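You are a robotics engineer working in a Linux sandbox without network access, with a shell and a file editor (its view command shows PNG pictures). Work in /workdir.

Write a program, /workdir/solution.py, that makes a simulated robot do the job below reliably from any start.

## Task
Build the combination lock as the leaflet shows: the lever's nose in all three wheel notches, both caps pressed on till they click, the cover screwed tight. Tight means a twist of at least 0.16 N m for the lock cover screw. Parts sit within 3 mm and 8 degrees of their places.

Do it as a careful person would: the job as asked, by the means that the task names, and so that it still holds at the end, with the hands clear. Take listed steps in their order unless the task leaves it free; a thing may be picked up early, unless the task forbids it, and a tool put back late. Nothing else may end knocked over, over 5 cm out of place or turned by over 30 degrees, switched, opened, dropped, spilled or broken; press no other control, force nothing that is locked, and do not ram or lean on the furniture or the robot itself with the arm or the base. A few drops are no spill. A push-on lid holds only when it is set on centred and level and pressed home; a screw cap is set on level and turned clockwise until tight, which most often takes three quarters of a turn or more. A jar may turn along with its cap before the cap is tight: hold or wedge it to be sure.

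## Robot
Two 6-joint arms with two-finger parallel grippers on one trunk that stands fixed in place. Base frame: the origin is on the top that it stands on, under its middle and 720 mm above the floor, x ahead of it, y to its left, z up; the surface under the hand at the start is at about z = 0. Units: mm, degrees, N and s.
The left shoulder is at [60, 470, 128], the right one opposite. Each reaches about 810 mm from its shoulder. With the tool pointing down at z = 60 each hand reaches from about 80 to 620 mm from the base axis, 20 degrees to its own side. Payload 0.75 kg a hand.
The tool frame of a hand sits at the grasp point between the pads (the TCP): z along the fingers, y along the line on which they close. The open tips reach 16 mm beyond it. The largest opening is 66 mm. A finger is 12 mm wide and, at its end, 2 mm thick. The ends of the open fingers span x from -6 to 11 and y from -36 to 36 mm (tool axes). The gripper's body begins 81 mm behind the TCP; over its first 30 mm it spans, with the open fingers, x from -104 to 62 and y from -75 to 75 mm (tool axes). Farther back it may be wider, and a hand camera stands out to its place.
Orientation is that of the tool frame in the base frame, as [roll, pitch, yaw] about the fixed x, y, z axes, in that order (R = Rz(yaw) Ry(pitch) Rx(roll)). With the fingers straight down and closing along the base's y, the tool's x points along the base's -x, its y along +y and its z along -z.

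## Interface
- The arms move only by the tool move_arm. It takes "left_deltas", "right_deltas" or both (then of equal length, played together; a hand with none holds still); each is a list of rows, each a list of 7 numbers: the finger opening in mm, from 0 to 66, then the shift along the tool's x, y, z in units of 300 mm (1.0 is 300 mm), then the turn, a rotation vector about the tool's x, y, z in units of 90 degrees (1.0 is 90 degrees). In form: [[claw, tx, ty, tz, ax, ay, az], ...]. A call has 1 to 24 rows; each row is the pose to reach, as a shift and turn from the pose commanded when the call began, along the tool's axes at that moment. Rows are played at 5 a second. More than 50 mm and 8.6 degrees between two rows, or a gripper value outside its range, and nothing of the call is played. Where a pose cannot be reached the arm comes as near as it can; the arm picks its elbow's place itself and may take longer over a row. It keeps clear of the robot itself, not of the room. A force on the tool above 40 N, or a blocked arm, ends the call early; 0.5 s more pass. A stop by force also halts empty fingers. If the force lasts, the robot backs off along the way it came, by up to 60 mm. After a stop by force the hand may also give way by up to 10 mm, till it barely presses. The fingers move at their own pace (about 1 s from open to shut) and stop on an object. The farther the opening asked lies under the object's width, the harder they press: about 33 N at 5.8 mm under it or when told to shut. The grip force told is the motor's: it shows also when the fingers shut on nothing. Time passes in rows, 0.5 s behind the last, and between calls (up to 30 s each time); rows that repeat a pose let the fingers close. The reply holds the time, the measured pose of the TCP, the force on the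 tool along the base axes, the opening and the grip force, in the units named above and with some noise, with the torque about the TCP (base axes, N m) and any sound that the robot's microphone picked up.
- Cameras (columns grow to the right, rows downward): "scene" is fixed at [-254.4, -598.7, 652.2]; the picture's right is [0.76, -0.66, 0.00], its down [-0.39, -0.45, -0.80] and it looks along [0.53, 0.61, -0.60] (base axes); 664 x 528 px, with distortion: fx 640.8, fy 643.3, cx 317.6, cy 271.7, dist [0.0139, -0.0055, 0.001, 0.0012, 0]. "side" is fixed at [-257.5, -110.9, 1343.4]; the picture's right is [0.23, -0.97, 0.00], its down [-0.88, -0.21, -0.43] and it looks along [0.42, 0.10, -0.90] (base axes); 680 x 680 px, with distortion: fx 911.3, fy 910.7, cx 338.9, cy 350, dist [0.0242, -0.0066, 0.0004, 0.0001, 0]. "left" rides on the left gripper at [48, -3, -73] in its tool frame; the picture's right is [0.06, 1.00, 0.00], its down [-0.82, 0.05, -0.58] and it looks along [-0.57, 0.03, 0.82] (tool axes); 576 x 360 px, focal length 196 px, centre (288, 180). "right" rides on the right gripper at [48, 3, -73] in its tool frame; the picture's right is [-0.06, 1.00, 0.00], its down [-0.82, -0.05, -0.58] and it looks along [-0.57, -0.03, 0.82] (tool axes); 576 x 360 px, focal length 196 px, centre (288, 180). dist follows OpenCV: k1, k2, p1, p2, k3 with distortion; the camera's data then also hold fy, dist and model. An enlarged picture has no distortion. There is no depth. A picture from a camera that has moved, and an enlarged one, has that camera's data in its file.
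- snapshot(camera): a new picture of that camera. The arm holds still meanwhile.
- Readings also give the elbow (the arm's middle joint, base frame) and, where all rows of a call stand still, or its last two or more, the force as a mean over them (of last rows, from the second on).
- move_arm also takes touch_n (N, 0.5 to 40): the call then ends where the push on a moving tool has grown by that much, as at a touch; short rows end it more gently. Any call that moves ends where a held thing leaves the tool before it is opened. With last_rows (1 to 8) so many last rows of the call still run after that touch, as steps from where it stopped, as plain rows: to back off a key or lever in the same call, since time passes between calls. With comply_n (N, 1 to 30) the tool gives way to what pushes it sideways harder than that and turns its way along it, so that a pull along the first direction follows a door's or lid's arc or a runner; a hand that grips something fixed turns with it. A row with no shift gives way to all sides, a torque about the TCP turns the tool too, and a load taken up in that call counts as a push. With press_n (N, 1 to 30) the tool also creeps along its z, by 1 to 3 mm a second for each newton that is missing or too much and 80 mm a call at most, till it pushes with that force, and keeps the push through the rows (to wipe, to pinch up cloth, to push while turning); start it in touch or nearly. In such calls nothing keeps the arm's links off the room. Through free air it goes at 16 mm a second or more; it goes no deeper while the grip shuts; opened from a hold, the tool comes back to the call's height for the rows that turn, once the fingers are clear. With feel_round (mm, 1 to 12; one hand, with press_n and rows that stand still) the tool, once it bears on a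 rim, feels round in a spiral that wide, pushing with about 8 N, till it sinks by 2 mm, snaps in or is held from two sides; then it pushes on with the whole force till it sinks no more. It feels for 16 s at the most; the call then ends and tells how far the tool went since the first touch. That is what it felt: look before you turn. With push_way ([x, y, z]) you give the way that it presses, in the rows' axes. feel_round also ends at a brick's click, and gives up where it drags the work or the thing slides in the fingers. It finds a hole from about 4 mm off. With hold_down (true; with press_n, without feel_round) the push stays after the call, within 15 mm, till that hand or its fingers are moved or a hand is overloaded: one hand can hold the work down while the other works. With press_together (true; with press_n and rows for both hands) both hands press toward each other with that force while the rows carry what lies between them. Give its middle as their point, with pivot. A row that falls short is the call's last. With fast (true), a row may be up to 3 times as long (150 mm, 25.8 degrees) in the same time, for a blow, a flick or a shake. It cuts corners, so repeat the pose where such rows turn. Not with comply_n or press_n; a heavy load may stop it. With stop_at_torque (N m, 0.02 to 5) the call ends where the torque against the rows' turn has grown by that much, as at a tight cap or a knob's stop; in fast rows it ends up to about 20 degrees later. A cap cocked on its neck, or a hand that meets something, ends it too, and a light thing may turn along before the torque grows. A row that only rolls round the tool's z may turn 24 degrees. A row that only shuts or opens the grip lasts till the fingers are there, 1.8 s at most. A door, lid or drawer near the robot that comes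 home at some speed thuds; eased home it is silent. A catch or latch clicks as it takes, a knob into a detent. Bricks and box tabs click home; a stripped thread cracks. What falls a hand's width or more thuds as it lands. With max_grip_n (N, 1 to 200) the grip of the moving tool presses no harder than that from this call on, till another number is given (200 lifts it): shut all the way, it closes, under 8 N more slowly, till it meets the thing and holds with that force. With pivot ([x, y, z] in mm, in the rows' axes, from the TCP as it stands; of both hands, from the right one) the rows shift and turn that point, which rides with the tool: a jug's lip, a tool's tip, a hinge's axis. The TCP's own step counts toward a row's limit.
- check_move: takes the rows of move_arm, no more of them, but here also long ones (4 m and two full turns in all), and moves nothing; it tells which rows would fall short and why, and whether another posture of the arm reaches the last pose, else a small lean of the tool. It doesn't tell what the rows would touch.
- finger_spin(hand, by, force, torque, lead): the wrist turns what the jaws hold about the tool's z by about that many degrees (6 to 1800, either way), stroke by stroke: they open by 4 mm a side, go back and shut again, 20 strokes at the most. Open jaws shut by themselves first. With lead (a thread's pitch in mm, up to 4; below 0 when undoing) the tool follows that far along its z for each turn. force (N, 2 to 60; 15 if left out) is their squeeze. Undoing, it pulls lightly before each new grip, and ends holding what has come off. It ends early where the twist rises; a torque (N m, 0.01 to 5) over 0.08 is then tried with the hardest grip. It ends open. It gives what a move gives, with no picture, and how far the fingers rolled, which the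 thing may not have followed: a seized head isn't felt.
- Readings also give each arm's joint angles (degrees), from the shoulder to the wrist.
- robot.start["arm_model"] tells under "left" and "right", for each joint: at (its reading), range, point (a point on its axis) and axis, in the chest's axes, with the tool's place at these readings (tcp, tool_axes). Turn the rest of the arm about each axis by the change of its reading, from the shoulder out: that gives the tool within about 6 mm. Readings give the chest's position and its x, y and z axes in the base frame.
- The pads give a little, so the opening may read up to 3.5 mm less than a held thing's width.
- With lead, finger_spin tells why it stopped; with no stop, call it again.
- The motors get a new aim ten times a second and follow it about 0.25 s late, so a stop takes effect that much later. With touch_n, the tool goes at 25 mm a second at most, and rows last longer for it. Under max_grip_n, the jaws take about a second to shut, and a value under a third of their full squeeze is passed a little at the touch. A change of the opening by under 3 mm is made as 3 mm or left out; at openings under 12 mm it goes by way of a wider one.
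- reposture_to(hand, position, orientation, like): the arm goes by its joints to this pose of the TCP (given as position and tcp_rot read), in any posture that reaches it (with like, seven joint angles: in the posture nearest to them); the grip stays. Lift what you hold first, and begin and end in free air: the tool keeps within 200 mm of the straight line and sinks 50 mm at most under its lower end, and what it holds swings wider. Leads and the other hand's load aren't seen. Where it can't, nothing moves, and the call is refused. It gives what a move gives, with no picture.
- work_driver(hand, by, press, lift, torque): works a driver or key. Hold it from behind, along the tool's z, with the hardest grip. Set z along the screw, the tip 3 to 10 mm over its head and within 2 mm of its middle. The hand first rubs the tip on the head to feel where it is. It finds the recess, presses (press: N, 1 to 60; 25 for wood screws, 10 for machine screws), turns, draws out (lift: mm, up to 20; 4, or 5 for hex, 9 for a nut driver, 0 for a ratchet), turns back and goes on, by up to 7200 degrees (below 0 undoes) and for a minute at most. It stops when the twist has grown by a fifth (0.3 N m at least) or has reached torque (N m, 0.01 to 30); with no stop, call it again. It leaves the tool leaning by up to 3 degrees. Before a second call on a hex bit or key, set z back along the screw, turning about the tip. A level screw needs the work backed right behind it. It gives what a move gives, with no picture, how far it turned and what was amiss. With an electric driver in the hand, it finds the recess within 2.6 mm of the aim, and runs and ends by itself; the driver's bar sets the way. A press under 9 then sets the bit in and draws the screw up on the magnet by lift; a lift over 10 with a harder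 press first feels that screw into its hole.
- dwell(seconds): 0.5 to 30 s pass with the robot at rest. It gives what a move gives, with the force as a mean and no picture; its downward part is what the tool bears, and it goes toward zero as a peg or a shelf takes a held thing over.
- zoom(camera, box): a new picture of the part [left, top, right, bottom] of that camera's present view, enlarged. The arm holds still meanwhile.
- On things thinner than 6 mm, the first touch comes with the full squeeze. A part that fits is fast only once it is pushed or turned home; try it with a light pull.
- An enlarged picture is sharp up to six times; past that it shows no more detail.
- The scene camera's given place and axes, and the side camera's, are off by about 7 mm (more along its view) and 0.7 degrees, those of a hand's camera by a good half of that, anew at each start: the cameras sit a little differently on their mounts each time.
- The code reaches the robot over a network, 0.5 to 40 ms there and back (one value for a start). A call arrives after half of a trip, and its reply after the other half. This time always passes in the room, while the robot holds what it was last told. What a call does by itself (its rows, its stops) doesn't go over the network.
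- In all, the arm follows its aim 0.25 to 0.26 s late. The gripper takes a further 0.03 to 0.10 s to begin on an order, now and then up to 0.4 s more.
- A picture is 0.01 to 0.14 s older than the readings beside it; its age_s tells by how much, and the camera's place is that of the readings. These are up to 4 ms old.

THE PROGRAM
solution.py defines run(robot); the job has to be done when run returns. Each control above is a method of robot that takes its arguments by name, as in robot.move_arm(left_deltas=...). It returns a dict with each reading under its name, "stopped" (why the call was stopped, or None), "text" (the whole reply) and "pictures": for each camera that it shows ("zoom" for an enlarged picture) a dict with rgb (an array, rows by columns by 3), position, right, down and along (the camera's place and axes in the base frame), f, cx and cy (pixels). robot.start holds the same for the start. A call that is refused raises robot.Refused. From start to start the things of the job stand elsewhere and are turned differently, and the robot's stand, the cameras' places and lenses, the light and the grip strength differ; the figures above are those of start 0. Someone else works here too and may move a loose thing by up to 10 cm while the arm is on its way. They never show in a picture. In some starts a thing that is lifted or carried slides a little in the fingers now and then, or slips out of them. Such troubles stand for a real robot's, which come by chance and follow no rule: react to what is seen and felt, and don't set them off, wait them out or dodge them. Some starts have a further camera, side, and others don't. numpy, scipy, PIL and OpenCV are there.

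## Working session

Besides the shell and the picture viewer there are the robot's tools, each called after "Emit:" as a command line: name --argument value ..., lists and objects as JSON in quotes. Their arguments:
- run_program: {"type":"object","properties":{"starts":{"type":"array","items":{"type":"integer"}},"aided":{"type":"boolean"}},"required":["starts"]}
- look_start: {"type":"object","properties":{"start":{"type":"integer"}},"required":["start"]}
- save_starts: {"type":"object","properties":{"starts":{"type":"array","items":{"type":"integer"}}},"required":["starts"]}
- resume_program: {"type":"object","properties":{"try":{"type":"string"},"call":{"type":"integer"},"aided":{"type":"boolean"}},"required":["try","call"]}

Start 0 reads:
t: 0.0
left_position: [339.5, 244.3, 219.5]
left_tcp_rot: [179.3, -0.9, 179.9]
left_wrist_force: [1.1, 0.4, 0.3]
left_torque: [0.01, 0.02, 0.01]
left_grip_width: 66.0
left_grip_force: 0.0
left_joint angles: [39.0, 0.8, 0.0, 90.8, 0.0, 89.6, 38.8]
left_elbow: [109.0, 429.9, 427.0]
right_position: [348.8, -43.8, 216.2]
right_tcp_rot: [-178.9, -0.9, -179.5]
right_wrist_force: [0.3, -0.6, 0.7]
right_torque: [0.0, 0.0, 0.03]
right_grip_width: 66.0
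right_grip_force: 0.1
right_joint angles: [55.8, 38.6, 0.0, 33.9, 0.1, 109.0, 55.3]
right_elbow: [191.0, -277.0, 324.8]
chest position: [-0.1, 0.0, 128.1]
chest axes: [[1.0, 0.0004, 0.0], [-0.0004, 1.0, 0.0], [0.0, 0.0, 1.0]]
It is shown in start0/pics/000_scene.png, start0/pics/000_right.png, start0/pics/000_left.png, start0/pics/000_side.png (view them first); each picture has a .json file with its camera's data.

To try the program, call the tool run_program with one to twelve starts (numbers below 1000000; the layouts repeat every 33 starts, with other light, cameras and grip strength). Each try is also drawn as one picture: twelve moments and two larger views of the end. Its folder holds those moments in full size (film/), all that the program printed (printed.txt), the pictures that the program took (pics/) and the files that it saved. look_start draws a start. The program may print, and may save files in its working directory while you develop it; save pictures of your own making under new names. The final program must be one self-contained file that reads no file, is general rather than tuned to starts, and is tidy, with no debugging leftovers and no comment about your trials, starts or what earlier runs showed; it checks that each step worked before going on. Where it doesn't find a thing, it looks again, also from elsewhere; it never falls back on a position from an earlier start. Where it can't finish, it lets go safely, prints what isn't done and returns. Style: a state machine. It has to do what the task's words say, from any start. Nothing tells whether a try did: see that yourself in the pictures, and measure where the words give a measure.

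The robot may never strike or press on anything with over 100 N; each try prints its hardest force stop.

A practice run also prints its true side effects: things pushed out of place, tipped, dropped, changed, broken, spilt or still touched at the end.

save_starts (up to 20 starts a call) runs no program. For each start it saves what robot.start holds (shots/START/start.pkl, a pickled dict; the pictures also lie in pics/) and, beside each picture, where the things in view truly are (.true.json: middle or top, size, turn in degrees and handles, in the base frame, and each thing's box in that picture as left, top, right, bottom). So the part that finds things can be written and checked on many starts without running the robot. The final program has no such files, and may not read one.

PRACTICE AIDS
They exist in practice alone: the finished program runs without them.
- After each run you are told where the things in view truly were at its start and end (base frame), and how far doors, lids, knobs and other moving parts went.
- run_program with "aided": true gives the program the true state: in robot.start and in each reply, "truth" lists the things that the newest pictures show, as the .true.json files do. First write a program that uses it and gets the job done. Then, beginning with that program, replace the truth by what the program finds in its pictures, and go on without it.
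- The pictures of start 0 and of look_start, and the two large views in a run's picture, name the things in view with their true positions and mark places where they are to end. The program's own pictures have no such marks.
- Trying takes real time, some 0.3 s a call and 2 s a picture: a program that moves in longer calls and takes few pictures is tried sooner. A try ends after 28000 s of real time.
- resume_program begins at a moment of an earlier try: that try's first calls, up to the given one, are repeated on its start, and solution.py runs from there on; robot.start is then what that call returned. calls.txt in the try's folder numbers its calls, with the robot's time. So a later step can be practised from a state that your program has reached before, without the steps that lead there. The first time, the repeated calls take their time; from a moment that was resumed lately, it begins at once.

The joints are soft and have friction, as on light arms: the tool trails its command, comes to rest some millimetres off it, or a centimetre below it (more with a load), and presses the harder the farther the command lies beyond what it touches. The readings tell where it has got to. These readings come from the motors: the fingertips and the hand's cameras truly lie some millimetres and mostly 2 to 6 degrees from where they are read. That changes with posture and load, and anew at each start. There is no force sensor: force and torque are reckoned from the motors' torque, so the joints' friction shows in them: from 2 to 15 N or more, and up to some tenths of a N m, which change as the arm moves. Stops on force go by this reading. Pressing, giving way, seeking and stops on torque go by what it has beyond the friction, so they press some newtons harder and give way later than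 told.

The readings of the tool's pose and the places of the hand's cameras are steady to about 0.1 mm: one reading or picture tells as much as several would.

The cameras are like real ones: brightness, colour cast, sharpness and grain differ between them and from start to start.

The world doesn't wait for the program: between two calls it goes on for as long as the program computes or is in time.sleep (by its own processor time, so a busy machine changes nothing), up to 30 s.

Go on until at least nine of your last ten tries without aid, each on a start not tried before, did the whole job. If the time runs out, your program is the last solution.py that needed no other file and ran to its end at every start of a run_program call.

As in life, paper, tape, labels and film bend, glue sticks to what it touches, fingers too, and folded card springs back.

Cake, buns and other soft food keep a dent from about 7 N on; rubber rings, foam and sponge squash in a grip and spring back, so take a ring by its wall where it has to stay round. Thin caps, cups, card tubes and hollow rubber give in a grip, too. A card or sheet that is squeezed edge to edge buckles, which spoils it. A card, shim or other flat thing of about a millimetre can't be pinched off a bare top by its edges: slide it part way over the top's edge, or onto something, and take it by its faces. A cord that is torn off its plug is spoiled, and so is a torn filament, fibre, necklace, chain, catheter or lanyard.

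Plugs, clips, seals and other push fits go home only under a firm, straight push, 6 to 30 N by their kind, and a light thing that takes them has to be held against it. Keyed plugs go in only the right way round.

```bash
cd /workdir; ls -laR . | head -60; cat start0/pics/*.json; nproc; free -g; python3 -V; pip list 2>/dev/null
```

```text
.:
total 16
drwxr-xr-x  4 agent agent 4096 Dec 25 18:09 .
drwxr-xr-x 22 root  root  4096 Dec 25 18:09 ..
drwxr-xr-x  2 agent agent 4096 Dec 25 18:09 pics
drwxr-xr-x  3 agent agent 4096 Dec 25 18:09 start0

./pics:
total 8
drwxr-xr-x 2 agent agent 4096 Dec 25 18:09 .
drwxr-xr-x 4 agent agent 4096 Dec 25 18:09 ..

./start0:
total 12
drwxr-xr-x 3 agent agent 4096 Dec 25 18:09 .
drwxr-xr-x 4 agent agent 4096 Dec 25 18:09 ..
drwxr-xr-x 2 agent agent 4096 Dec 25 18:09 pics

./start0/pics:
total 1708
drwxr-xr-x 2 agent agent   4096 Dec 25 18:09 .
drwxr-xr-x 3 agent agent   4096 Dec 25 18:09 ..
-rw-r--r-- 1 agent agent    192 Jan  1  1970 000_left.json
-rw-r--r-- 1 agent agent 277430 Jan  1  1970 000_left.png
-rw-r--r-- 1 agent agent    197 Jan  1  1970 000_right.json
-rw-r--r-- 1 agent agent 304841 Jan  1  1970 000_right.png
-rw-r--r-- 1 agent agent    274 Jan  1  1970 000_scene.json
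-rw-r--r-- 1 agent agent 489227 Jan  1  1970 000_scene.png
-rw-r--r-- 1 agent agent    273 Jan  1  1970 000_side.json
-rw-r--r-- 1 agent agent 647078 Jan  1  1970 000_side.png
{"position": [292.4, 240.5, 293.1], "right": [-0.0581, 0.9982, 0.0143], "down": [0.8252, 0.04, 0.5634], "along": [0.5619, 0.0445, -0.826], "f": 195.6, "cx": 288.0, "cy": 180.0, "age_s": 0.022}{"position": [301.7, -39.0, 290.1], "right": [0.0502, 0.9985, -0.0196], "down": [0.8253, -0.0303, 0.5638], "along": [0.5624, -0.0445, -0.8257], "f": 195.6, "cx": 288.0, "cy": 180.0, "age_s": 0.023}{"position": [-254.4, -598.7, 652.2], "right": [0.7552, -0.6554, 0.0], "down": [-0.3902, -0.4497, -0.8034], "along": [0.5266, 0.6068, -0.5954], "f": 640.8, "cx": 317.6, "cy": 271.7, "fy": 643.3, "dist": [0.0139, -0.0055, 0.001, 0.0012, 0], "model": "radial", "age_s": 0.025}{"position": [-257.5, -110.9, 1343.4], "right": [0.2307, -0.973, 0.0], "down": [-0.878, -0.2082, -0.431], "along": [0.4194, 0.0994, -0.9024], "f": 911.3, "cx": 338.9, "cy": 350.0, "fy": 910.7, "dist": [0.0242, -0.0066, 0.0004, 0.0001, 0], "model": "radial", "age_s": 0.047}2
               total        used        free      shared  buff/cache   available
Mem:               3           0           3           0           0           3
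Swap:              0           0           0
Python 3.13.15
```

View /workdir/start0/pics/000_scene.png

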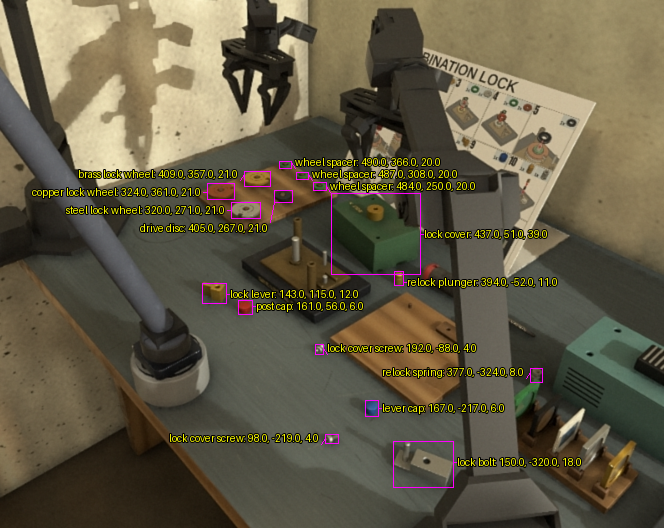

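View /workdir/start0/pics/000_side.png

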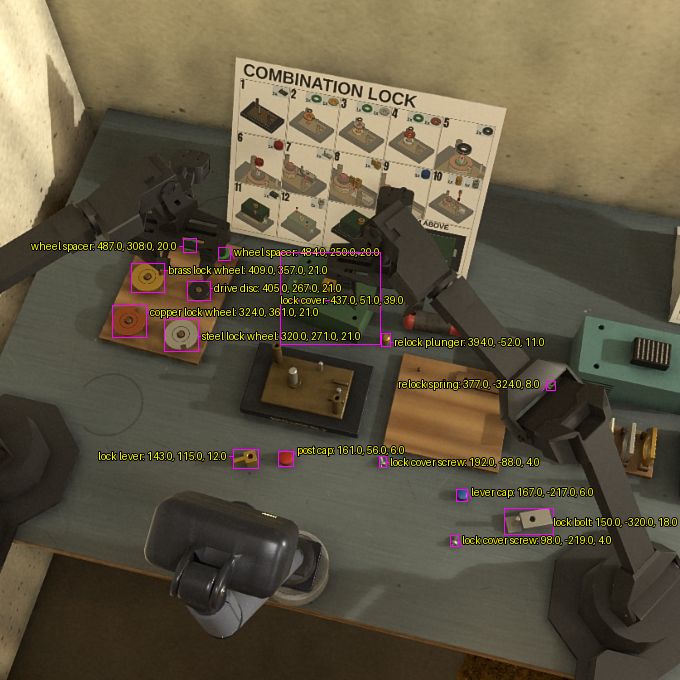

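View /workdir/start0/pics/000_left.png

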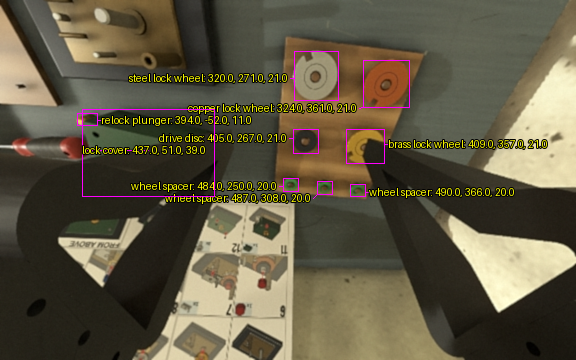

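View /workdir/start0/pics/000_right.png

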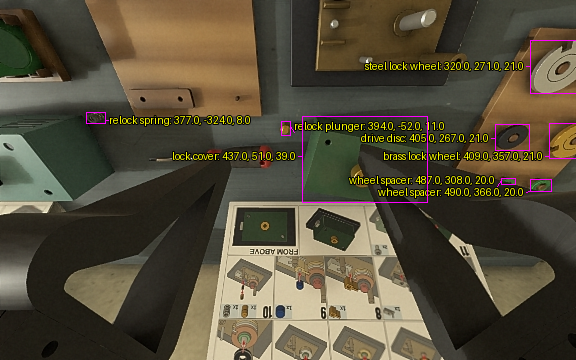

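```bash
cd /workdir; cat > solution.py <<'EOF'
import pickle, numpy as np
def run(robot):
    s = robot.start
    print({k:(v if k!='pictures' else {c:{a:b for a,b in p.items() if a!='rgb'} for c,p in v.items()}) for k,v in s.items()})
    print([m for m in dir(robot) if not m.startswith('_')])
    rows=[[66, 0,-i*40/300,-i*8/300,0,0,0] for i in range(1,9)]
    rowsl=[[66, 0,i*20/300,-i*8/300,0,0,0] for i in range(1,9)]
    r=robot.move_arm(right_deltas=rows,left_deltas=rowsl)
    print(r['text'])
    print(r.keys())
    r=robot.snapshot(camera='side')
    r=robot.snapshot(camera='scene')
    for box in ([220,50,510,320],[225,70,345,190],[310,80,430,200],[395,95,515,215],[220,150,340,270],[305,165,425,285],[385,180,505,300],[230,330,380,450],[95,230,245,380],[270,240,420,360]):
        r=robot.zoom(camera='side',box=box)
    print(r['text'])
    for box in ([380,30,600,280],[380,40,490,150],[480,60,590,170],[380,130,490,240],[460,150,570,260],[240,220,380,330]):
        r=robot.zoom(camera='scene',box=box)
EOF
```

```text
(no output)
```

Emit:
run_program --starts '[0]' --aided true

```text
start 0: the program ran to its end; ended at 3 s after 19 calls; force stops 0; side effects: none; picture: runs/001_start0/film.png
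truly, at the start (base frame, mm): brass lock wheel middle [409.0, 357.0, 21.0], turned -58.0 degrees; wheel spacer middle [490.0, 366.0, 20.0], turned -93.0 degrees; steel lock wheel middle [320.0, 271.0, 21.0], turned -153.0 degrees; wheel spacer middle [487.0, 308.0, 20.0], turned -93.0 degrees; copper lock wheel middle [324.0, 361.0, 21.0], turned -23.0 degrees; wheel spacer middle [484.0, 250.0, 20.0], turned -93.0 degrees; drive disc middle [405.0, 267.0, 21.0], turned -93.0 degrees; lock bolt middle [150.0, -320.0, 18.0], turned -67.0 degrees; lock lever middle [143.0, 115.0, 12.0], turned -61.0 degrees; relock spring middle [377.0, -324.0, 8.0], turned -1.0 degrees; relock plunger middle [394.0, -52.0, 11.0], turned 170.0 degrees; lock cover middle [437.0, 51.0, 39.0], turned 79.0 degrees; post cap middle [161.0, 56.0, 6.0], turned 44.0 degrees; lever cap middle [167.0, -217.0, 6.0], turned -114.0 degrees; lock cover screw middle [192.0, -88.0, 4.0], turned 26.0 degrees; lock cover screw middle [98.0, -219.0, 4.0], turned -57.0 degrees
truly, at the end (base frame, mm): brass lock wheel middle [409.0, 357.0, 21.0], turned -58.0 degrees; wheel spacer middle [490.0, 366.0, 20.0], turned -93.0 degrees; steel lock wheel middle [320.0, 271.0, 21.0], turned -153.0 degrees; wheel spacer middle [487.0, 308.0, 20.0], turned -93.0 degrees; copper lock wheel middle [324.0, 361.0, 21.0], turned -23.0 degrees; wheel spacer middle [484.0, 250.0, 20.0], turned -93.0 degrees; drive disc middle [405.0, 267.0, 21.0], turned -93.0 degrees; lock bolt middle [150.0, -320.0, 18.0], turned -67.0 degrees; lock lever middle [143.0, 115.0, 12.0], turned -61.0 degrees; relock spring middle [377.0, -324.0, 8.0], turned -1.0 degrees; relock plunger middle [394.0, -52.0, 11.0], turned 170.0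 degrees; lock cover middle [437.0, 51.0, 39.0], turned 79.0 degrees; post cap middle [161.0, 56.0, 6.0], turned 44.0 degrees; lever cap middle [167.0, -217.0, 6.0], turned -114.0 degrees; lock cover screw middle [192.0, -88.0, 4.0], turned 26.0 degrees; lock cover screw middle [98.0, -219.0, 4.0], turned -57.0 degrees
[264.8, 304.4, 293.9], [342.5, 241.5, 291.2], [340.9, 242.8, 186.5]], 'axis': [[0.0, 0.0, -1.0], [0.6288, 0.7775, 0.0], [0.0, 0.0, 0.0], [0.6288, 0.7775, 0.0], [-0.7773, 0.6286, 0.0266], [0.6288, 0.7775, 0.0001], [0.0157, -0.0128, 0.9998]], 'slides': [False, False, False, False, False, False, False], 'tcp': [339.5, 244.1, 91.5], 'tool_axes': [[-0.9999, 0.0027, 0.0149], [0.0028, 0.9999, 0.0128], [-0.0149, 0.0128, -0.9998]]}, 'right': {'at': [55.83, 38.57, 0.0, 33.89, 0.12, 108.96, 55.34], 'range': [[-175.0, 175.0], [-104.0, 70.0], [0.0, 0.0], [2.0, 178.0], [-175.0, 175.0], [-105.0, 126.0], [-175.0, 175.0]], 'point': [[60.0, -470.0, -48.0], [60.0, -470.0, 0.0], [60.0, -470.0, 0.0], [191.2, -276.7, 197.5], [298.3, -119.0, 257.8], [351.9, -40.1, 287.9], [350.2, -42.1, 183.2]], 'axis': [[0.0, 0.0, 1.0], [-0.8274, 0.5617, 0.0], [0.0, 0.0, 0.0], [-0.8274, 0.5617, 0.0], [0.5355, 0.7889, 0.3015], [-0.8277, 0.5612, 0.002], [-0.0155, -0.0193, -0.9997]], 'slides': [False, False, False, False, False, False, False], 'tcp': [348.8, -43.9, 88.2], 'tool_axes': [[-0.9999, -0.0083, 0.0148], [-0.0086, 0.9998, -0.0192], [-0.0147, -0.0193, -0.9997]]}}}
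['Refused', 'start']
t: 2.2
left_position: [340.2, 402.3, 280.7]
left_tcp_rot: [179.5, -2.0, 179.9]
left_wrist_force: [0.2, -1.3, -3.9]
left_torque: [-0.08, -0.05, 0.06]
left_grip_width: 66.0
left_grip_force: 0.0
left_joint angles: [13.6, -11.4, 0.0, 92.5, 0.0, 101.0, 13.5]
left_elbow: [59.0, 470.0, 434.0]
right_position: [352.7, -362.6, 285.4]
right_tcp_rot: [-179.6, -0.8, -179.7]
right_wrist_force: [6.8, 2.8, 4.0]
right_torque: [0.04, -0.09, -0.1]
right_grip_width: 66.0
right_grip_force: 0.2
right_joint angles: [20.2, -7.6, 0.0, 87.7, -0.1, 100.8, 19.9]
right_elbow: [78.0, -463.0, 432.8]
left joints allow a turn about the tool's z of: [180.0, -160.0]
right joints allow a turn about the tool's z of: [150.0, -190.0]
chest position: [-0.1, 0.0, 128.1]
chest axes: [[1.0, 0.0, 0.0], [0.0, 1.0, 0.0], [0.0, 0.0, 1.0]]
dict_keys(['stopped', 'text', 't', 'left_position', 'left_tcp_rot', 'left_wrist_force', 'left_torque', 'left_grip_width', 'left_grip_force', 'left_joint angles', 'left_elbow', 'right_position', 'right_tcp_rot', 'right_wrist_force', 'right_torque', 'right_grip_width', 'right_grip_force', 'right_joint angles', 'right_elbow', "left joints allow a turn about the tool's z of", "right joints allow a turn about the tool's z of", 'chest position', 'chest axes', 'truth', 'pictures'])
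4.53 times; it has an f, cx and cy of its own
```

Emit:
save_starts --starts '[0,1,2,3,4,5,6,7,8,9,10,11,12,13,14,15,16,17,18,19]'

```text
shots/0: start.pkl, pics/000_scene.true.json, pics/000_right.true.json, pics/000_left.true.json, pics/000_side.true.json
shots/1: start.pkl, pics/000_scene.true.json, pics/000_right.true.json, pics/000_left.true.json, pics/000_side.true.json
shots/2: start.pkl, pics/000_scene.true.json, pics/000_right.true.json, pics/000_left.true.json, pics/000_side.true.json
shots/3: start.pkl, pics/000_scene.true.json, pics/000_right.true.json, pics/000_left.true.json, pics/000_side.true.json
shots/4: start.pkl, pics/000_scene.true.json, pics/000_right.true.json, pics/000_left.true.json, pics/000_side.true.json
shots/5: start.pkl, pics/000_scene.true.json, pics/000_right.true.json, pics/000_left.true.json, pics/000_side.true.json
shots/6: start.pkl, pics/000_scene.true.json, pics/000_right.true.json, pics/000_left.true.json, pics/000_side.true.json
shots/7: start.pkl, pics/000_scene.true.json, pics/000_right.true.json, pics/000_left.true.json, pics/000_side.true.json
shots/8: start.pkl, pics/000_scene.true.json, pics/000_right.true.json, pics/000_left.true.json, pics/000_side.true.json
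shots/9: start.pkl, pics/000_scene.true.json, pics/000_right.true.json, pics/000_left.true.json, pics/000_side.true.json
shots/10: start.pkl, pics/000_scene.true.json, pics/000_right.true.json, pics/000_left.true.json, pics/000_side.true.json
shots/11: start.pkl, pics/000_scene.true.json, pics/000_right.true.json, pics/000_left.true.json, pics/000_side.true.json
shots/12: start.pkl, pics/000_scene.true.json, pics/000_right.true.json, pics/000_left.true.json, pics/000_side.true.json
shots/13: start.pkl, pics/000_scene.true.json, pics/000_right.true.json, pics/000_left.true.json, pics/000_side.true.json
shots/14: start.pkl, pics/000_scene.true.json, pics/000_right.true.json, pics/000_left.true.json, pics/000_side.true.json
shots/15: start.pkl, pics/000_scene.true.json, pics/000_right.true.json, pics/000_left.true.json, pics/000_side.true.json
shots/16: start.pkl, pics/000_scene.true.json, pics/000_right.true.json, pics/000_left.true.json, pics/000_side.true.json
shots/17: start.pkl, pics/000_scene.true.json, pics/000_right.true.json, pics/000_left.true.json, pics/000_side.true.json
shots/18: start.pkl, pics/000_scene.true.json, pics/000_right.true.json, pics/000_left.true.json, pics/000_side.true.json
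shots/19: start.pkl, pics/000_scene.true.json, pics/000_right.true.json, pics/000_left.true.json, pics/000_side.true.json
```

```bash
cd /workdir; ls -R runs/001_start0; cat runs/001_start0/printed.txt | head -c 14000; cat runs/001_start0/calls.txt; cat shots/0/pics/000_side.true.json
```

```text
runs/001_start0:
calls.txt
film
film.png
pics
printed.txt
solution.py

runs/001_start0/film:
00_0s.png
01_0s.png
02_0s.png
03_2s.png
04_2s.png
05_2s.png
06_2s.png
07_2s.png
08_2s.png
09_3s.png
10_3s.png
11_3s.png

runs/001_start0/pics:
000_left.json
000_left.png
000_right.json
000_right.png
000_scene.json
000_scene.png
000_side.json
000_side.png
002_side.json
002_side.png
003_scene.json
003_scene.png
004_zoom.json
004_zoom.png
005_zoom.json
005_zoom.png
006_zoom.json
006_zoom.png
007_zoom.json
007_zoom.png
008_zoom.json
008_zoom.png
009_zoom.json
009_zoom.png
010_zoom.json
010_zoom.png
011_zoom.json
011_zoom.png
012_zoom.json
012_zoom.png
013_zoom.json
013_zoom.png
014_zoom.json
014_zoom.png
015_zoom.json
015_zoom.png
016_zoom.json
016_zoom.png
017_zoom.json
017_zoom.png
018_zoom.json
018_zoom.png
019_zoom.json
019_zoom.png
{'stopped': None, 'text': 't: 0.0\nleft_position: [339.5, 244.3, 219.5]\nleft_tcp_rot: [179.3, -0.9, 179.9]\nleft_wrist_force: [1.1, 0.4, 0.3]\nleft_torque: [0.01, 0.02, 0.01]\nleft_grip_width: 66.0\nleft_grip_force: 0.0\nleft_joint angles: [39.0, 0.8, 0.0, 90.8, 0.0, 89.6, 38.8]\nleft_elbow: [109.0, 429.9, 427.0]\nright_position: [348.8, -43.8, 216.2]\nright_tcp_rot: [-178.9, -0.9, -179.5]\nright_wrist_force: [0.3, -0.6, 0.7]\nright_torque: [0.0, 0.0, 0.03]\nright_grip_width: 66.0\nright_grip_force: 0.1\nright_joint angles: [55.8, 38.6, 0.0, 33.9, 0.1, 109.0, 55.3]\nright_elbow: [191.0, -277.0, 324.8]\nchest position: [-0.1, 0.0, 128.1]\nchest axes: [[1.0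, 0.0004, 0.0], [-0.0004, 1.0, 0.0], [0.0, 0.0, 1.0]]', 't': 0.0, 'left_position': [339.5, 244.3, 219.5], 'left_tcp_rot': [179.3, -0.9, 179.9], 'left_wrist_force': [1.1, 0.4, 0.3], 'left_torque': [0.01, 0.02, 0.01], 'left_grip_width': 66.0, 'left_grip_force': 0.0, 'left_joint angles': [39.0, 0.8, 0.0, 90.8, 0.0, 89.6, 38.8], 'left_elbow': [109.0, 429.9, 427.0], 'right_position': [348.8, -43.8, 216.2], 'right_tcp_rot': [-178.9, -0.9, -179.5], 'right_wrist_force': [0.3, -0.6, 0.7], 'right_torque': [0.0, 0.0, 0.03], 'right_grip_width': 66.0, 'right_grip_force': 0.1, 'right_joint angles': [55.8, 38.6, 0.0, 33.9, 0.1, 109.0, 55.3], 'right_elbow': [191.0, -277.0, 324.8], 'chest position': [-0.1, 0.0, 128.1], 'chest axes': [[1.0, 0.0004, 0.0], [-0.0004, 1.0, 0.0], [0.0, 0.0, 1.0]], 'truth': [{'name': 'brass lock wheel', 'centre': [409.0, 357.0, 21.0], 'size': [54.0, 54.0, 5.0], 'yaw': -58.0, 'tilt': 0, 'foot_top_z': [18.0, 23.0]}, {'name': 'wheel spacer', 'centre': [490.0, 366.0, 20.0], 'size': [25.0, 25.0, 4.0], 'yaw': -93.0, 'tilt': 0, 'foot_top_z': [18.0, 22.0]}, {'name': 'steel lock wheel', 'centre': [320.0, 271.0, 21.0], 'size': [54.0, 54.0, 5.0], 'yaw': -153.0, 'tilt': 0, 'foot_top_z': [18.0, 23.0]}, {'name': 'wheel spacer', 'centre': [487.0, 308.0, 20.0], 'size': [25.0, 25.0, 4.0], 'yaw': -93.0, 'tilt': 0, 'foot_top_z': [18.0, 22.0]}, {'name': 'copper lock wheel', 'centre': [324.0, 361.0, 21.0], 'size': [54.0, 54.0, 5.0], 'yaw': -23.0, 'tilt': 0, 'foot_top_z': [18.0, 23.0]}, {'name': 'wheel spacer', 'centre': [484.0, 250.0, 20.0], 'size': [25.0, 25.0, 4.0], 'yaw': -93.0, 'tilt': 0, 'foot_top_z': [18.0, 22.0]}, {'name': 'drive disc', 'centre': [405.0, 267.0, 21.0], 'size': [35.0, 35.0, 6.0], 'yaw': -93.0, 'tilt': 0, 'foot_top_z': [18.0, 24.0]}, {'name': 'lock bolt', 'centre':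 [150.0, -320.0, 18.0], 'size': [65.0, 24.0, 36.0], 'yaw': -67.0, 'tilt': 0, 'foot_top_z': [0.0, 37.0]}, {'name': 'lock lever', 'centre': [143.0, 115.0, 12.0], 'size': [35.0, 18.0, 23.0], 'yaw': -61.0, 'tilt': 0, 'foot_top_z': [0.0, 23.0]}, {'name': 'relock spring', 'centre': [377.0, -324.0, 8.0], 'size': [12.0, 12.0, 16.0], 'yaw': -1.0, 'tilt': 0, 'foot_top_z': [0.0, 16.0]}, {'name': 'relock plunger', 'centre': [394.0, -52.0, 11.0], 'size': [14.0, 13.0, 22.0], 'yaw': 170.0, 'tilt': 0, 'foot_top_z': [0.0, 22.0]}, {'name': 'lock cover', 'centre': [437.0, 51.0, 39.0], 'size': [138.0, 92.0, 78.0], 'yaw': 79.0, 'tilt': 0, 'foot_top_z': [0.0, 78.0]}, {'name': 'post cap', 'centre': [161.0, 56.0, 6.0], 'size': [21.0, 21.0, 12.0], 'yaw': 44.0, 'tilt': 0, 'foot_top_z': [0.0, 13.0]}, {'name': 'lever cap', 'centre': [167.0, -217.0, 6.0], 'size': [16.0, 16.0, 12.0], 'yaw': -114.0, 'tilt': 0, 'foot_top_z': [0.0, 13.0]}, {'name': 'lock cover screw', 'centre': [192.0, -88.0, 4.0], 'size': [11.0, 11.0, 16.0], 'yaw': 26.0, 'tilt': 75, 'foot_top_z': [-3.0, 12.0]}, {'name': 'lock cover screw', 'centre': [98.0, -219.0, 4.0], 'size': [11.0, 11.0, 16.0], 'yaw': -57.0, 'tilt': 76, 'foot_top_z': [-4.0, 13.0]}], 'pictures': {'scene': {'position': array([-254.4, -598.7,  652.2]), 'right': array([ 0.7552, -0.6554,  0.    ]), 'down': array([-0.3902, -0.4497, -0.8034]), 'along': array([ 0.5266,  0.6068, -0.5954]), 'f': 640.8, 'cx': 317.6, 'cy': 271.7, 'fy': 643.3, 'dist': array([ 0.0139, -0.0055,  0.001 ,  0.0012,  0.    ]), 'model': 'radial', 'age_s': 0.025}, 'right': {'position': array([301.7, -39. , 290.1]), 'right': array([ 0.0502,  0.9985, -0.0196]), 'down': array([ 0.8253, -0.0303,  0.5638]), 'along': array([ 0.5624, -0.0445, -0.8257]), 'f': 195.6, 'cx': 288.0, 'cy': 180.0, 'age_s': 0.023}, 'left':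 {'position': array([292.4, 240.5, 293.1]), 'right': array([-0.0581,  0.9982,  0.0143]), 'down': array([0.8252, 0.04  , 0.5634]), 'along': array([ 0.5619,  0.0445, -0.826 ]), 'f': 195.6, 'cx': 288.0, 'cy': 180.0, 'age_s': 0.022}, 'side': {'position': array([-257.5, -110.9, 1343.4]), 'right': array([ 0.2307, -0.973 ,  0.    ]), 'down': array([-0.878 , -0.2082, -0.431 ]), 'along': array([ 0.4194,  0.0994, -0.9024]), 'f': 911.3, 'cx': 338.9, 'cy': 350.0, 'fy': 910.7, 'dist': array([ 0.0242, -0.0066,  0.0004,  0.0001,  0.    ]), 'model': 'radial', 'age_s': 0.047}}, 'arm_model': {'left': {'at': [38.96, 0.75, 0.0, 90.77, -0.01, 89.63, 38.76], 'range': [[-175.0, 175.0], [-104.0, 70.0], [0.0, 0.0], [2.0, 178.0], [-175.0, 175.0], [-105.0, 126.0], [-175.0, 175.0]], 'point': [[60.0, 470.0, -48.0], [60.0, 470.0, 0.0], [60.0, 470.0, 0.0], [109.4, 430.1, 299.2], [264.8, 304.4, 293.9], [342.5, 241.5, 291.2], [340.9, 242.8, 186.5]], 'axis': [[0.0, 0.0, -1.0], [0.6288, 0.7775, 0.0], [0.0, 0.0, 0.0], [0.6288, 0.7775, 0.0], [-0.7773, 0.6286, 0.0266], [0.6288, 0.7775, 0.0001], [0.0157, -0.0128, 0.9998]], 'slides': [False, False, False, False, False, False, False], 'tcp': [339.5, 244.1, 91.5], 'tool_axes': [[-0.9999, 0.0027, 0.0149], [0.0028, 0.9999, 0.0128], [-0.0149, 0.0128, -0.9998]]}, 'right': {'at': [55.83, 38.57, 0.0, 33.89, 0.12, 108.96, 55.34], 'range': [[-175.0, 175.0], [-104.0, 70.0], [0.0, 0.0], [2.0, 178.0], [-175.0, 175.0], [-105.0, 126.0], [-175.0, 175.0]], 'point': [[60.0, -470.0, -48.0], [60.0, -470.0, 0.0], [60.0, -470.0, 0.0], [191.2, -276.7, 197.5], [298.3, -119.0, 257.8], [351.9, -40.1, 287.9], [350.2, -42.1, 183.2]], 'axis': [[0.0, 0.0, 1.0], [-0.8274, 0.5617, 0.0], [0.0, 0.0, 0.0], [-0.8274, 0.5617, 0.0], [0.5355, 0.7889, 0.3015], [-0.8277, 0.5612, 0.002], [-0.0155, -0.0193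, -0.9997]], 'slides': [False, False, False, False, False, False, False], 'tcp': [348.8, -43.9, 88.2], 'tool_axes': [[-0.9999, -0.0083, 0.0148], [-0.0086, 0.9998, -0.0192], [-0.0147, -0.0193, -0.9997]]}}}
['Refused', 'start']
t: 2.2
left_position: [340.2, 402.3, 280.7]
left_tcp_rot: [179.5, -2.0, 179.9]
left_wrist_force: [0.2, -1.3, -3.9]
left_torque: [-0.08, -0.05, 0.06]
left_grip_width: 66.0
left_grip_force: 0.0
left_joint angles: [13.6, -11.4, 0.0, 92.5, 0.0, 101.0, 13.5]
left_elbow: [59.0, 470.0, 434.0]
right_position: [352.7, -362.6, 285.4]
right_tcp_rot: [-179.6, -0.8, -179.7]
right_wrist_force: [6.8, 2.8, 4.0]
right_torque: [0.04, -0.09, -0.1]
right_grip_width: 66.0
right_grip_force: 0.2
right_joint angles: [20.2, -7.6, 0.0, 87.7, -0.1, 100.8, 19.9]
right_elbow: [78.0, -463.0, 432.8]
left joints allow a turn about the tool's z of: [180.0, -160.0]
right joints allow a turn about the tool's z of: [150.0, -190.0]
chest position: [-0.1, 0.0, 128.1]
chest axes: [[1.0, 0.0, 0.0], [0.0, 1.0, 0.0], [0.0, 0.0, 1.0]]
dict_keys(['stopped', 'text', 't', 'left_position', 'left_tcp_rot', 'left_wrist_force', 'left_torque', 'left_grip_width', 'left_grip_force', 'left_joint angles', 'left_elbow', 'right_position', 'right_tcp_rot', 'right_wrist_force', 'right_torque', 'right_grip_width', 'right_grip_force', 'right_joint angles', 'right_elbow', "left joints allow a turn about the tool's z of", "right joints allow a turn about the tool's z of", 'chest position', 'chest axes', 'truth', 'pictures'])
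4.53 times; it has an f, cx and cy of its own
1 2.2 s move_arm
2 2.2 s snapshot
3 2.3 s snapshot
4 2.3 s zoom
5 2.4 s zoom
6 2.5 s zoom
7 2.5 s zoom
8 2.5 s zoom
9 2.6 s zoom
10 2.6 s zoom
11 2.7 s zoom
12 2.8 s zoom
13 2.8 s zoom
14 2.9 s zoom
15 2.9 s zoom
16 3.0 s zoom
17 3.0 s zoom
18 3.0 s zoom
19 3.1 s zoom
{"time_s": 0.0, "things": [{"name": "brass lock wheel", "centre": [409.0, 357.0, 21.0], "size": [54.0, 54.0, 5.0], "yaw": -58.0, "tilt": 0, "foot_top_z": [18.0, 23.0], "box": [131, 263, 164, 292]}, {"name": "wheel spacer", "centre": [490.0, 366.0, 20.0], "size": [25.0, 25.0, 4.0], "yaw": -93.0, "tilt": 0, "foot_top_z": [18.0, 22.0]}, {"name": "steel lock wheel", "centre": [320.0, 271.0, 21.0], "size": [54.0, 54.0, 5.0], "yaw": -153.0, "tilt": 0, "foot_top_z": [18.0, 23.0], "box": [164, 319, 198, 351]}, {"name": "wheel spacer", "centre": [487.0, 308.0, 20.0], "size": [25.0, 25.0, 4.0], "yaw": -93.0, "tilt": 0, "foot_top_z": [18.0, 22.0], "box": [183, 238, 196, 252]}, {"name": "copper lock wheel", "centre": [324.0, 361.0, 21.0], "size": [54.0, 54.0, 5.0], "yaw": -23.0, "tilt": 0, "foot_top_z": [18.0, 23.0], "box": [112, 305, 146, 337]}, {"name": "wheel spacer", "centre": [484.0, 250.0, 20.0], "size": [25.0, 25.0, 4.0], "yaw": -93.0, "tilt": 0, "foot_top_z": [18.0, 22.0], "box": [218, 247, 230, 260]}, {"name": "drive disc", "centre": [405.0, 267.0, 21.0], "size": [35.0, 35.0, 6.0], "yaw": -93.0, "tilt": 0, "foot_top_z": [18.0, 24.0], "box": [187, 281, 210, 300]}, {"name": "lock bolt", "centre": [150.0, -320.0, 18.0], "size": [65.0, 24.0, 36.0], "yaw": -67.0, "tilt": 0, "foot_top_z": [0.0, 37.0], "box": [504, 508, 553, 534]}, {"name": "lock lever", "centre": [143.0, 115.0, 12.0], "size": [35.0, 18.0, 23.0], "yaw": -61.0, "tilt": 0, "foot_top_z": [0.0, 23.0], "box":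 [233, 449, 258, 468]}, {"name": "relock spring", "centre": [377.0, -324.0, 8.0], "size": [12.0, 12.0, 16.0], "yaw": -1.0, "tilt": 0, "foot_top_z": [0.0, 16.0], "box": [546, 381, 555, 390]}, {"name": "relock plunger", "centre": [394.0, -52.0, 11.0], "size": [14.0, 13.0, 22.0], "yaw": 170.0, "tilt": 0, "foot_top_z": [0.0, 22.0], "box": [381, 333, 390, 346]}, {"name": "lock cover", "centre": [437.0, 51.0, 39.0], "size": [138.0, 92.0, 78.0], "yaw": 79.0, "tilt": 0, "foot_top_z": [0.0, 78.0], "box": [280, 252, 380, 344]}, {"name": "post cap", "centre": [161.0, 56.0, 6.0], "size": [21.0, 21.0, 12.0], "yaw": 44.0, "tilt": 0, "foot_top_z": [0.0, 13.0], "box": [278, 451, 293, 466]}, {"name": "lever cap", "centre": [167.0, -217.0, 6.0], "size": [16.0, 16.0, 12.0], "yaw": -114.0, "tilt": 0, "foot_top_z": [0.0, 13.0], "box": [456, 489, 467, 501]}, {"name": "lock cover screw", "centre": [192.0, -88.0, 4.0], "size": [11.0, 11.0, 16.0], "yaw": 26.0, "tilt": 75, "foot_top_z": [-3.0, 12.0], "box": [379, 456, 386, 467]}, {"name": "lock cover screw", "centre": [98.0, -219.0, 4.0], "size": [11.0, 11.0, 16.0], "yaw": -57.0, "tilt": 76, "foot_top_z": [-4.0, 13.0], "box": [450, 535, 458, 546]}]}
```

View /workdir/runs/001_start0/pics/004_zoom.png

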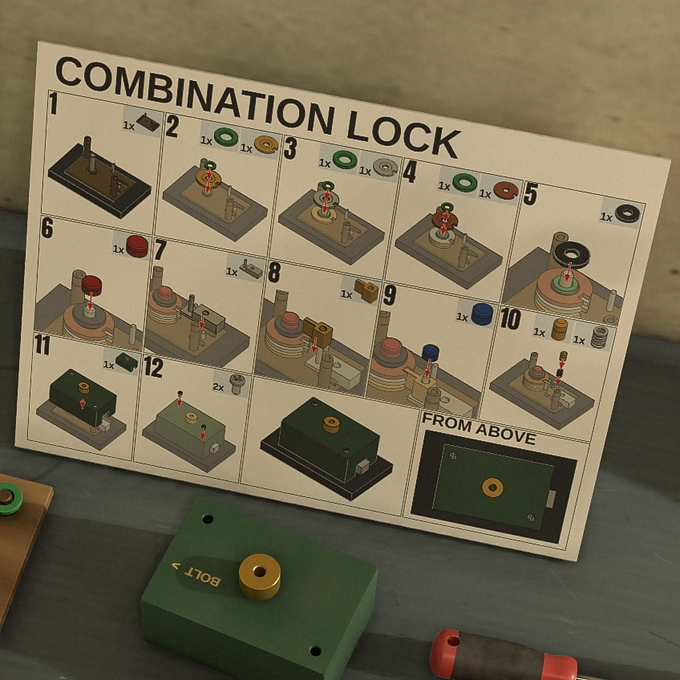

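View /workdir/runs/001_start0/pics/005_zoom.png

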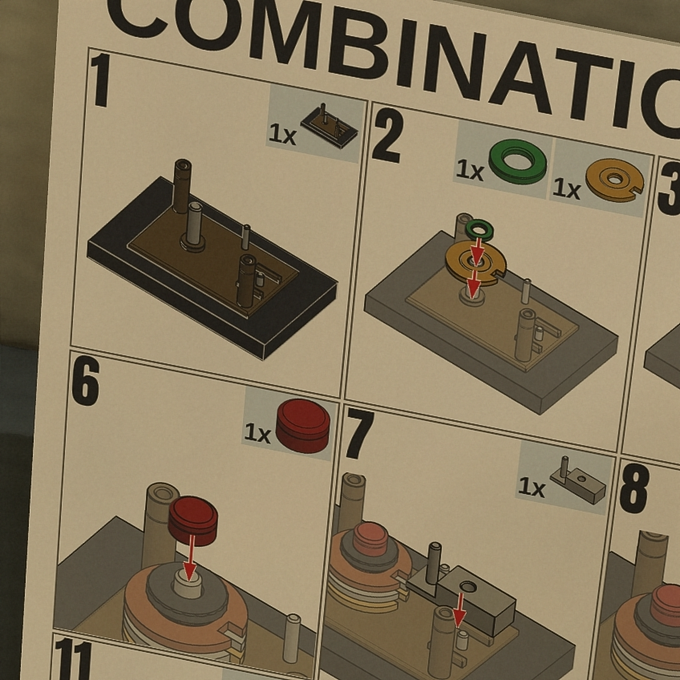

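View /workdir/runs/001_start0/pics/007_zoom.png

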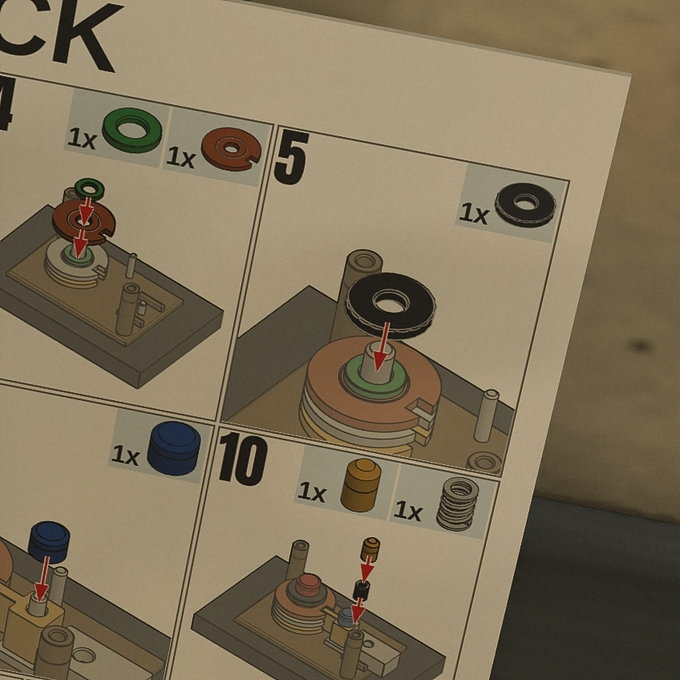

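View /workdir/runs/001_start0/pics/008_zoom.png

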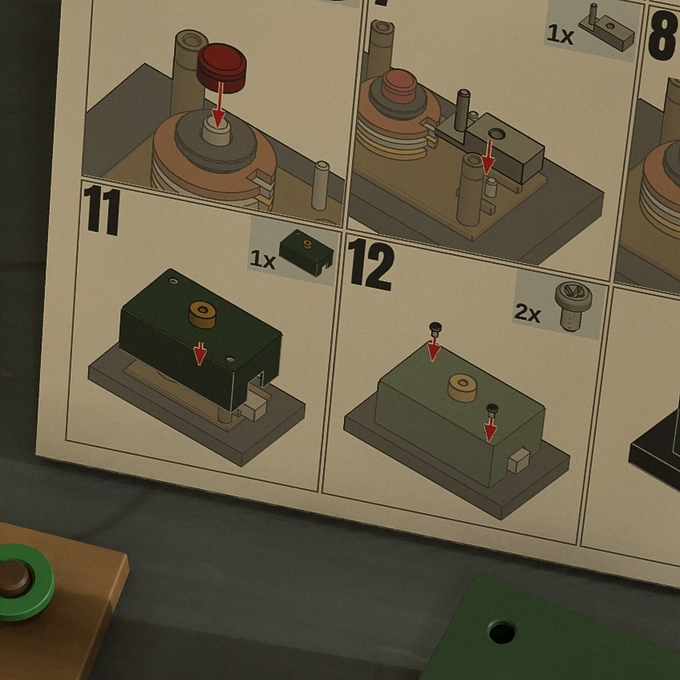

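View /workdir/runs/001_start0/pics/009_zoom.png

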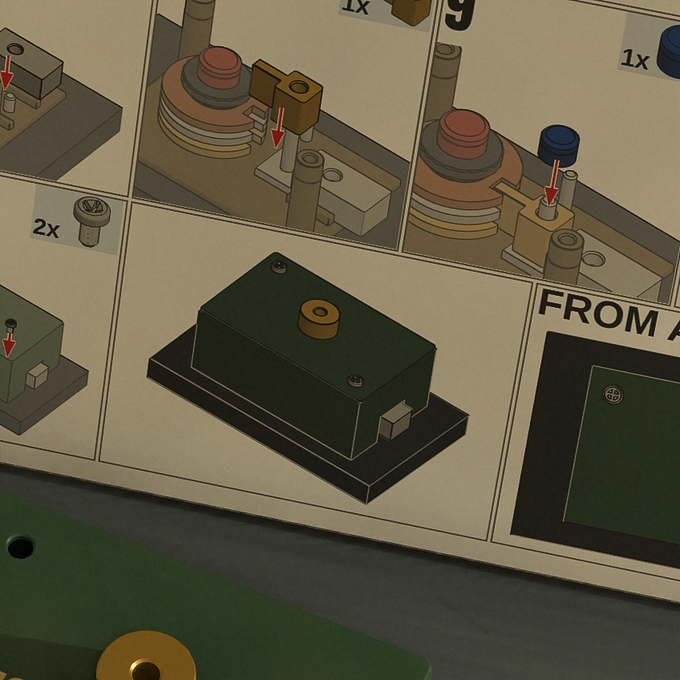

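View /workdir/runs/001_start0/pics/011_zoom.png

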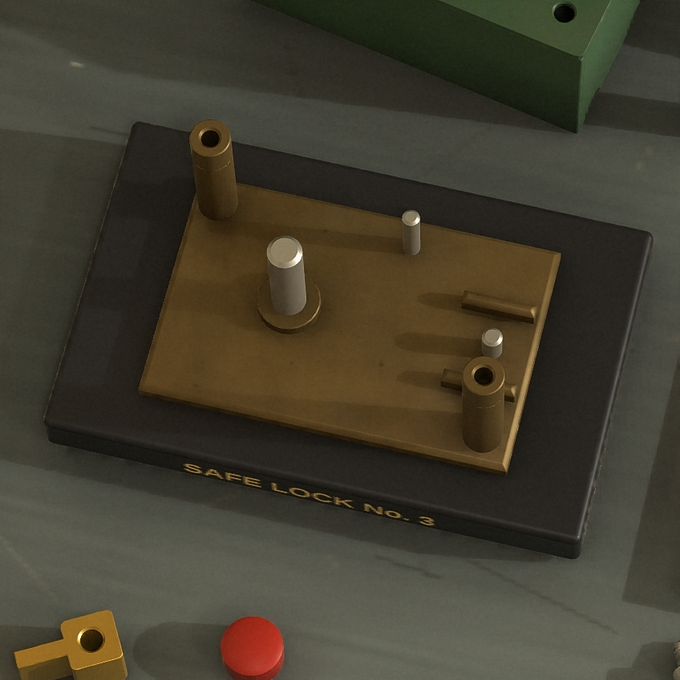

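View /workdir/runs/001_start0/pics/012_zoom.png

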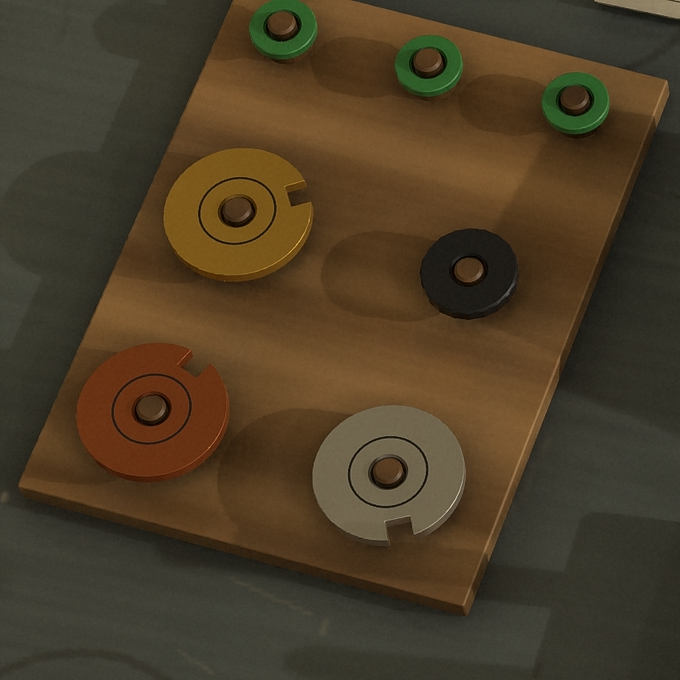

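Emit:
save_starts --starts '[20,21,22]'

```text
shots/20: start.pkl, pics/000_scene.true.json, pics/000_right.true.json, pics/000_left.true.json, pics/000_side.true.json
shots/21: start.pkl, pics/000_scene.true.json, pics/000_right.true.json, pics/000_left.true.json, pics/000_side.true.json
shots/22: start.pkl, pics/000_scene.true.json, pics/000_right.true.json, pics/000_left.true.json, pics/000_side.true.json
```

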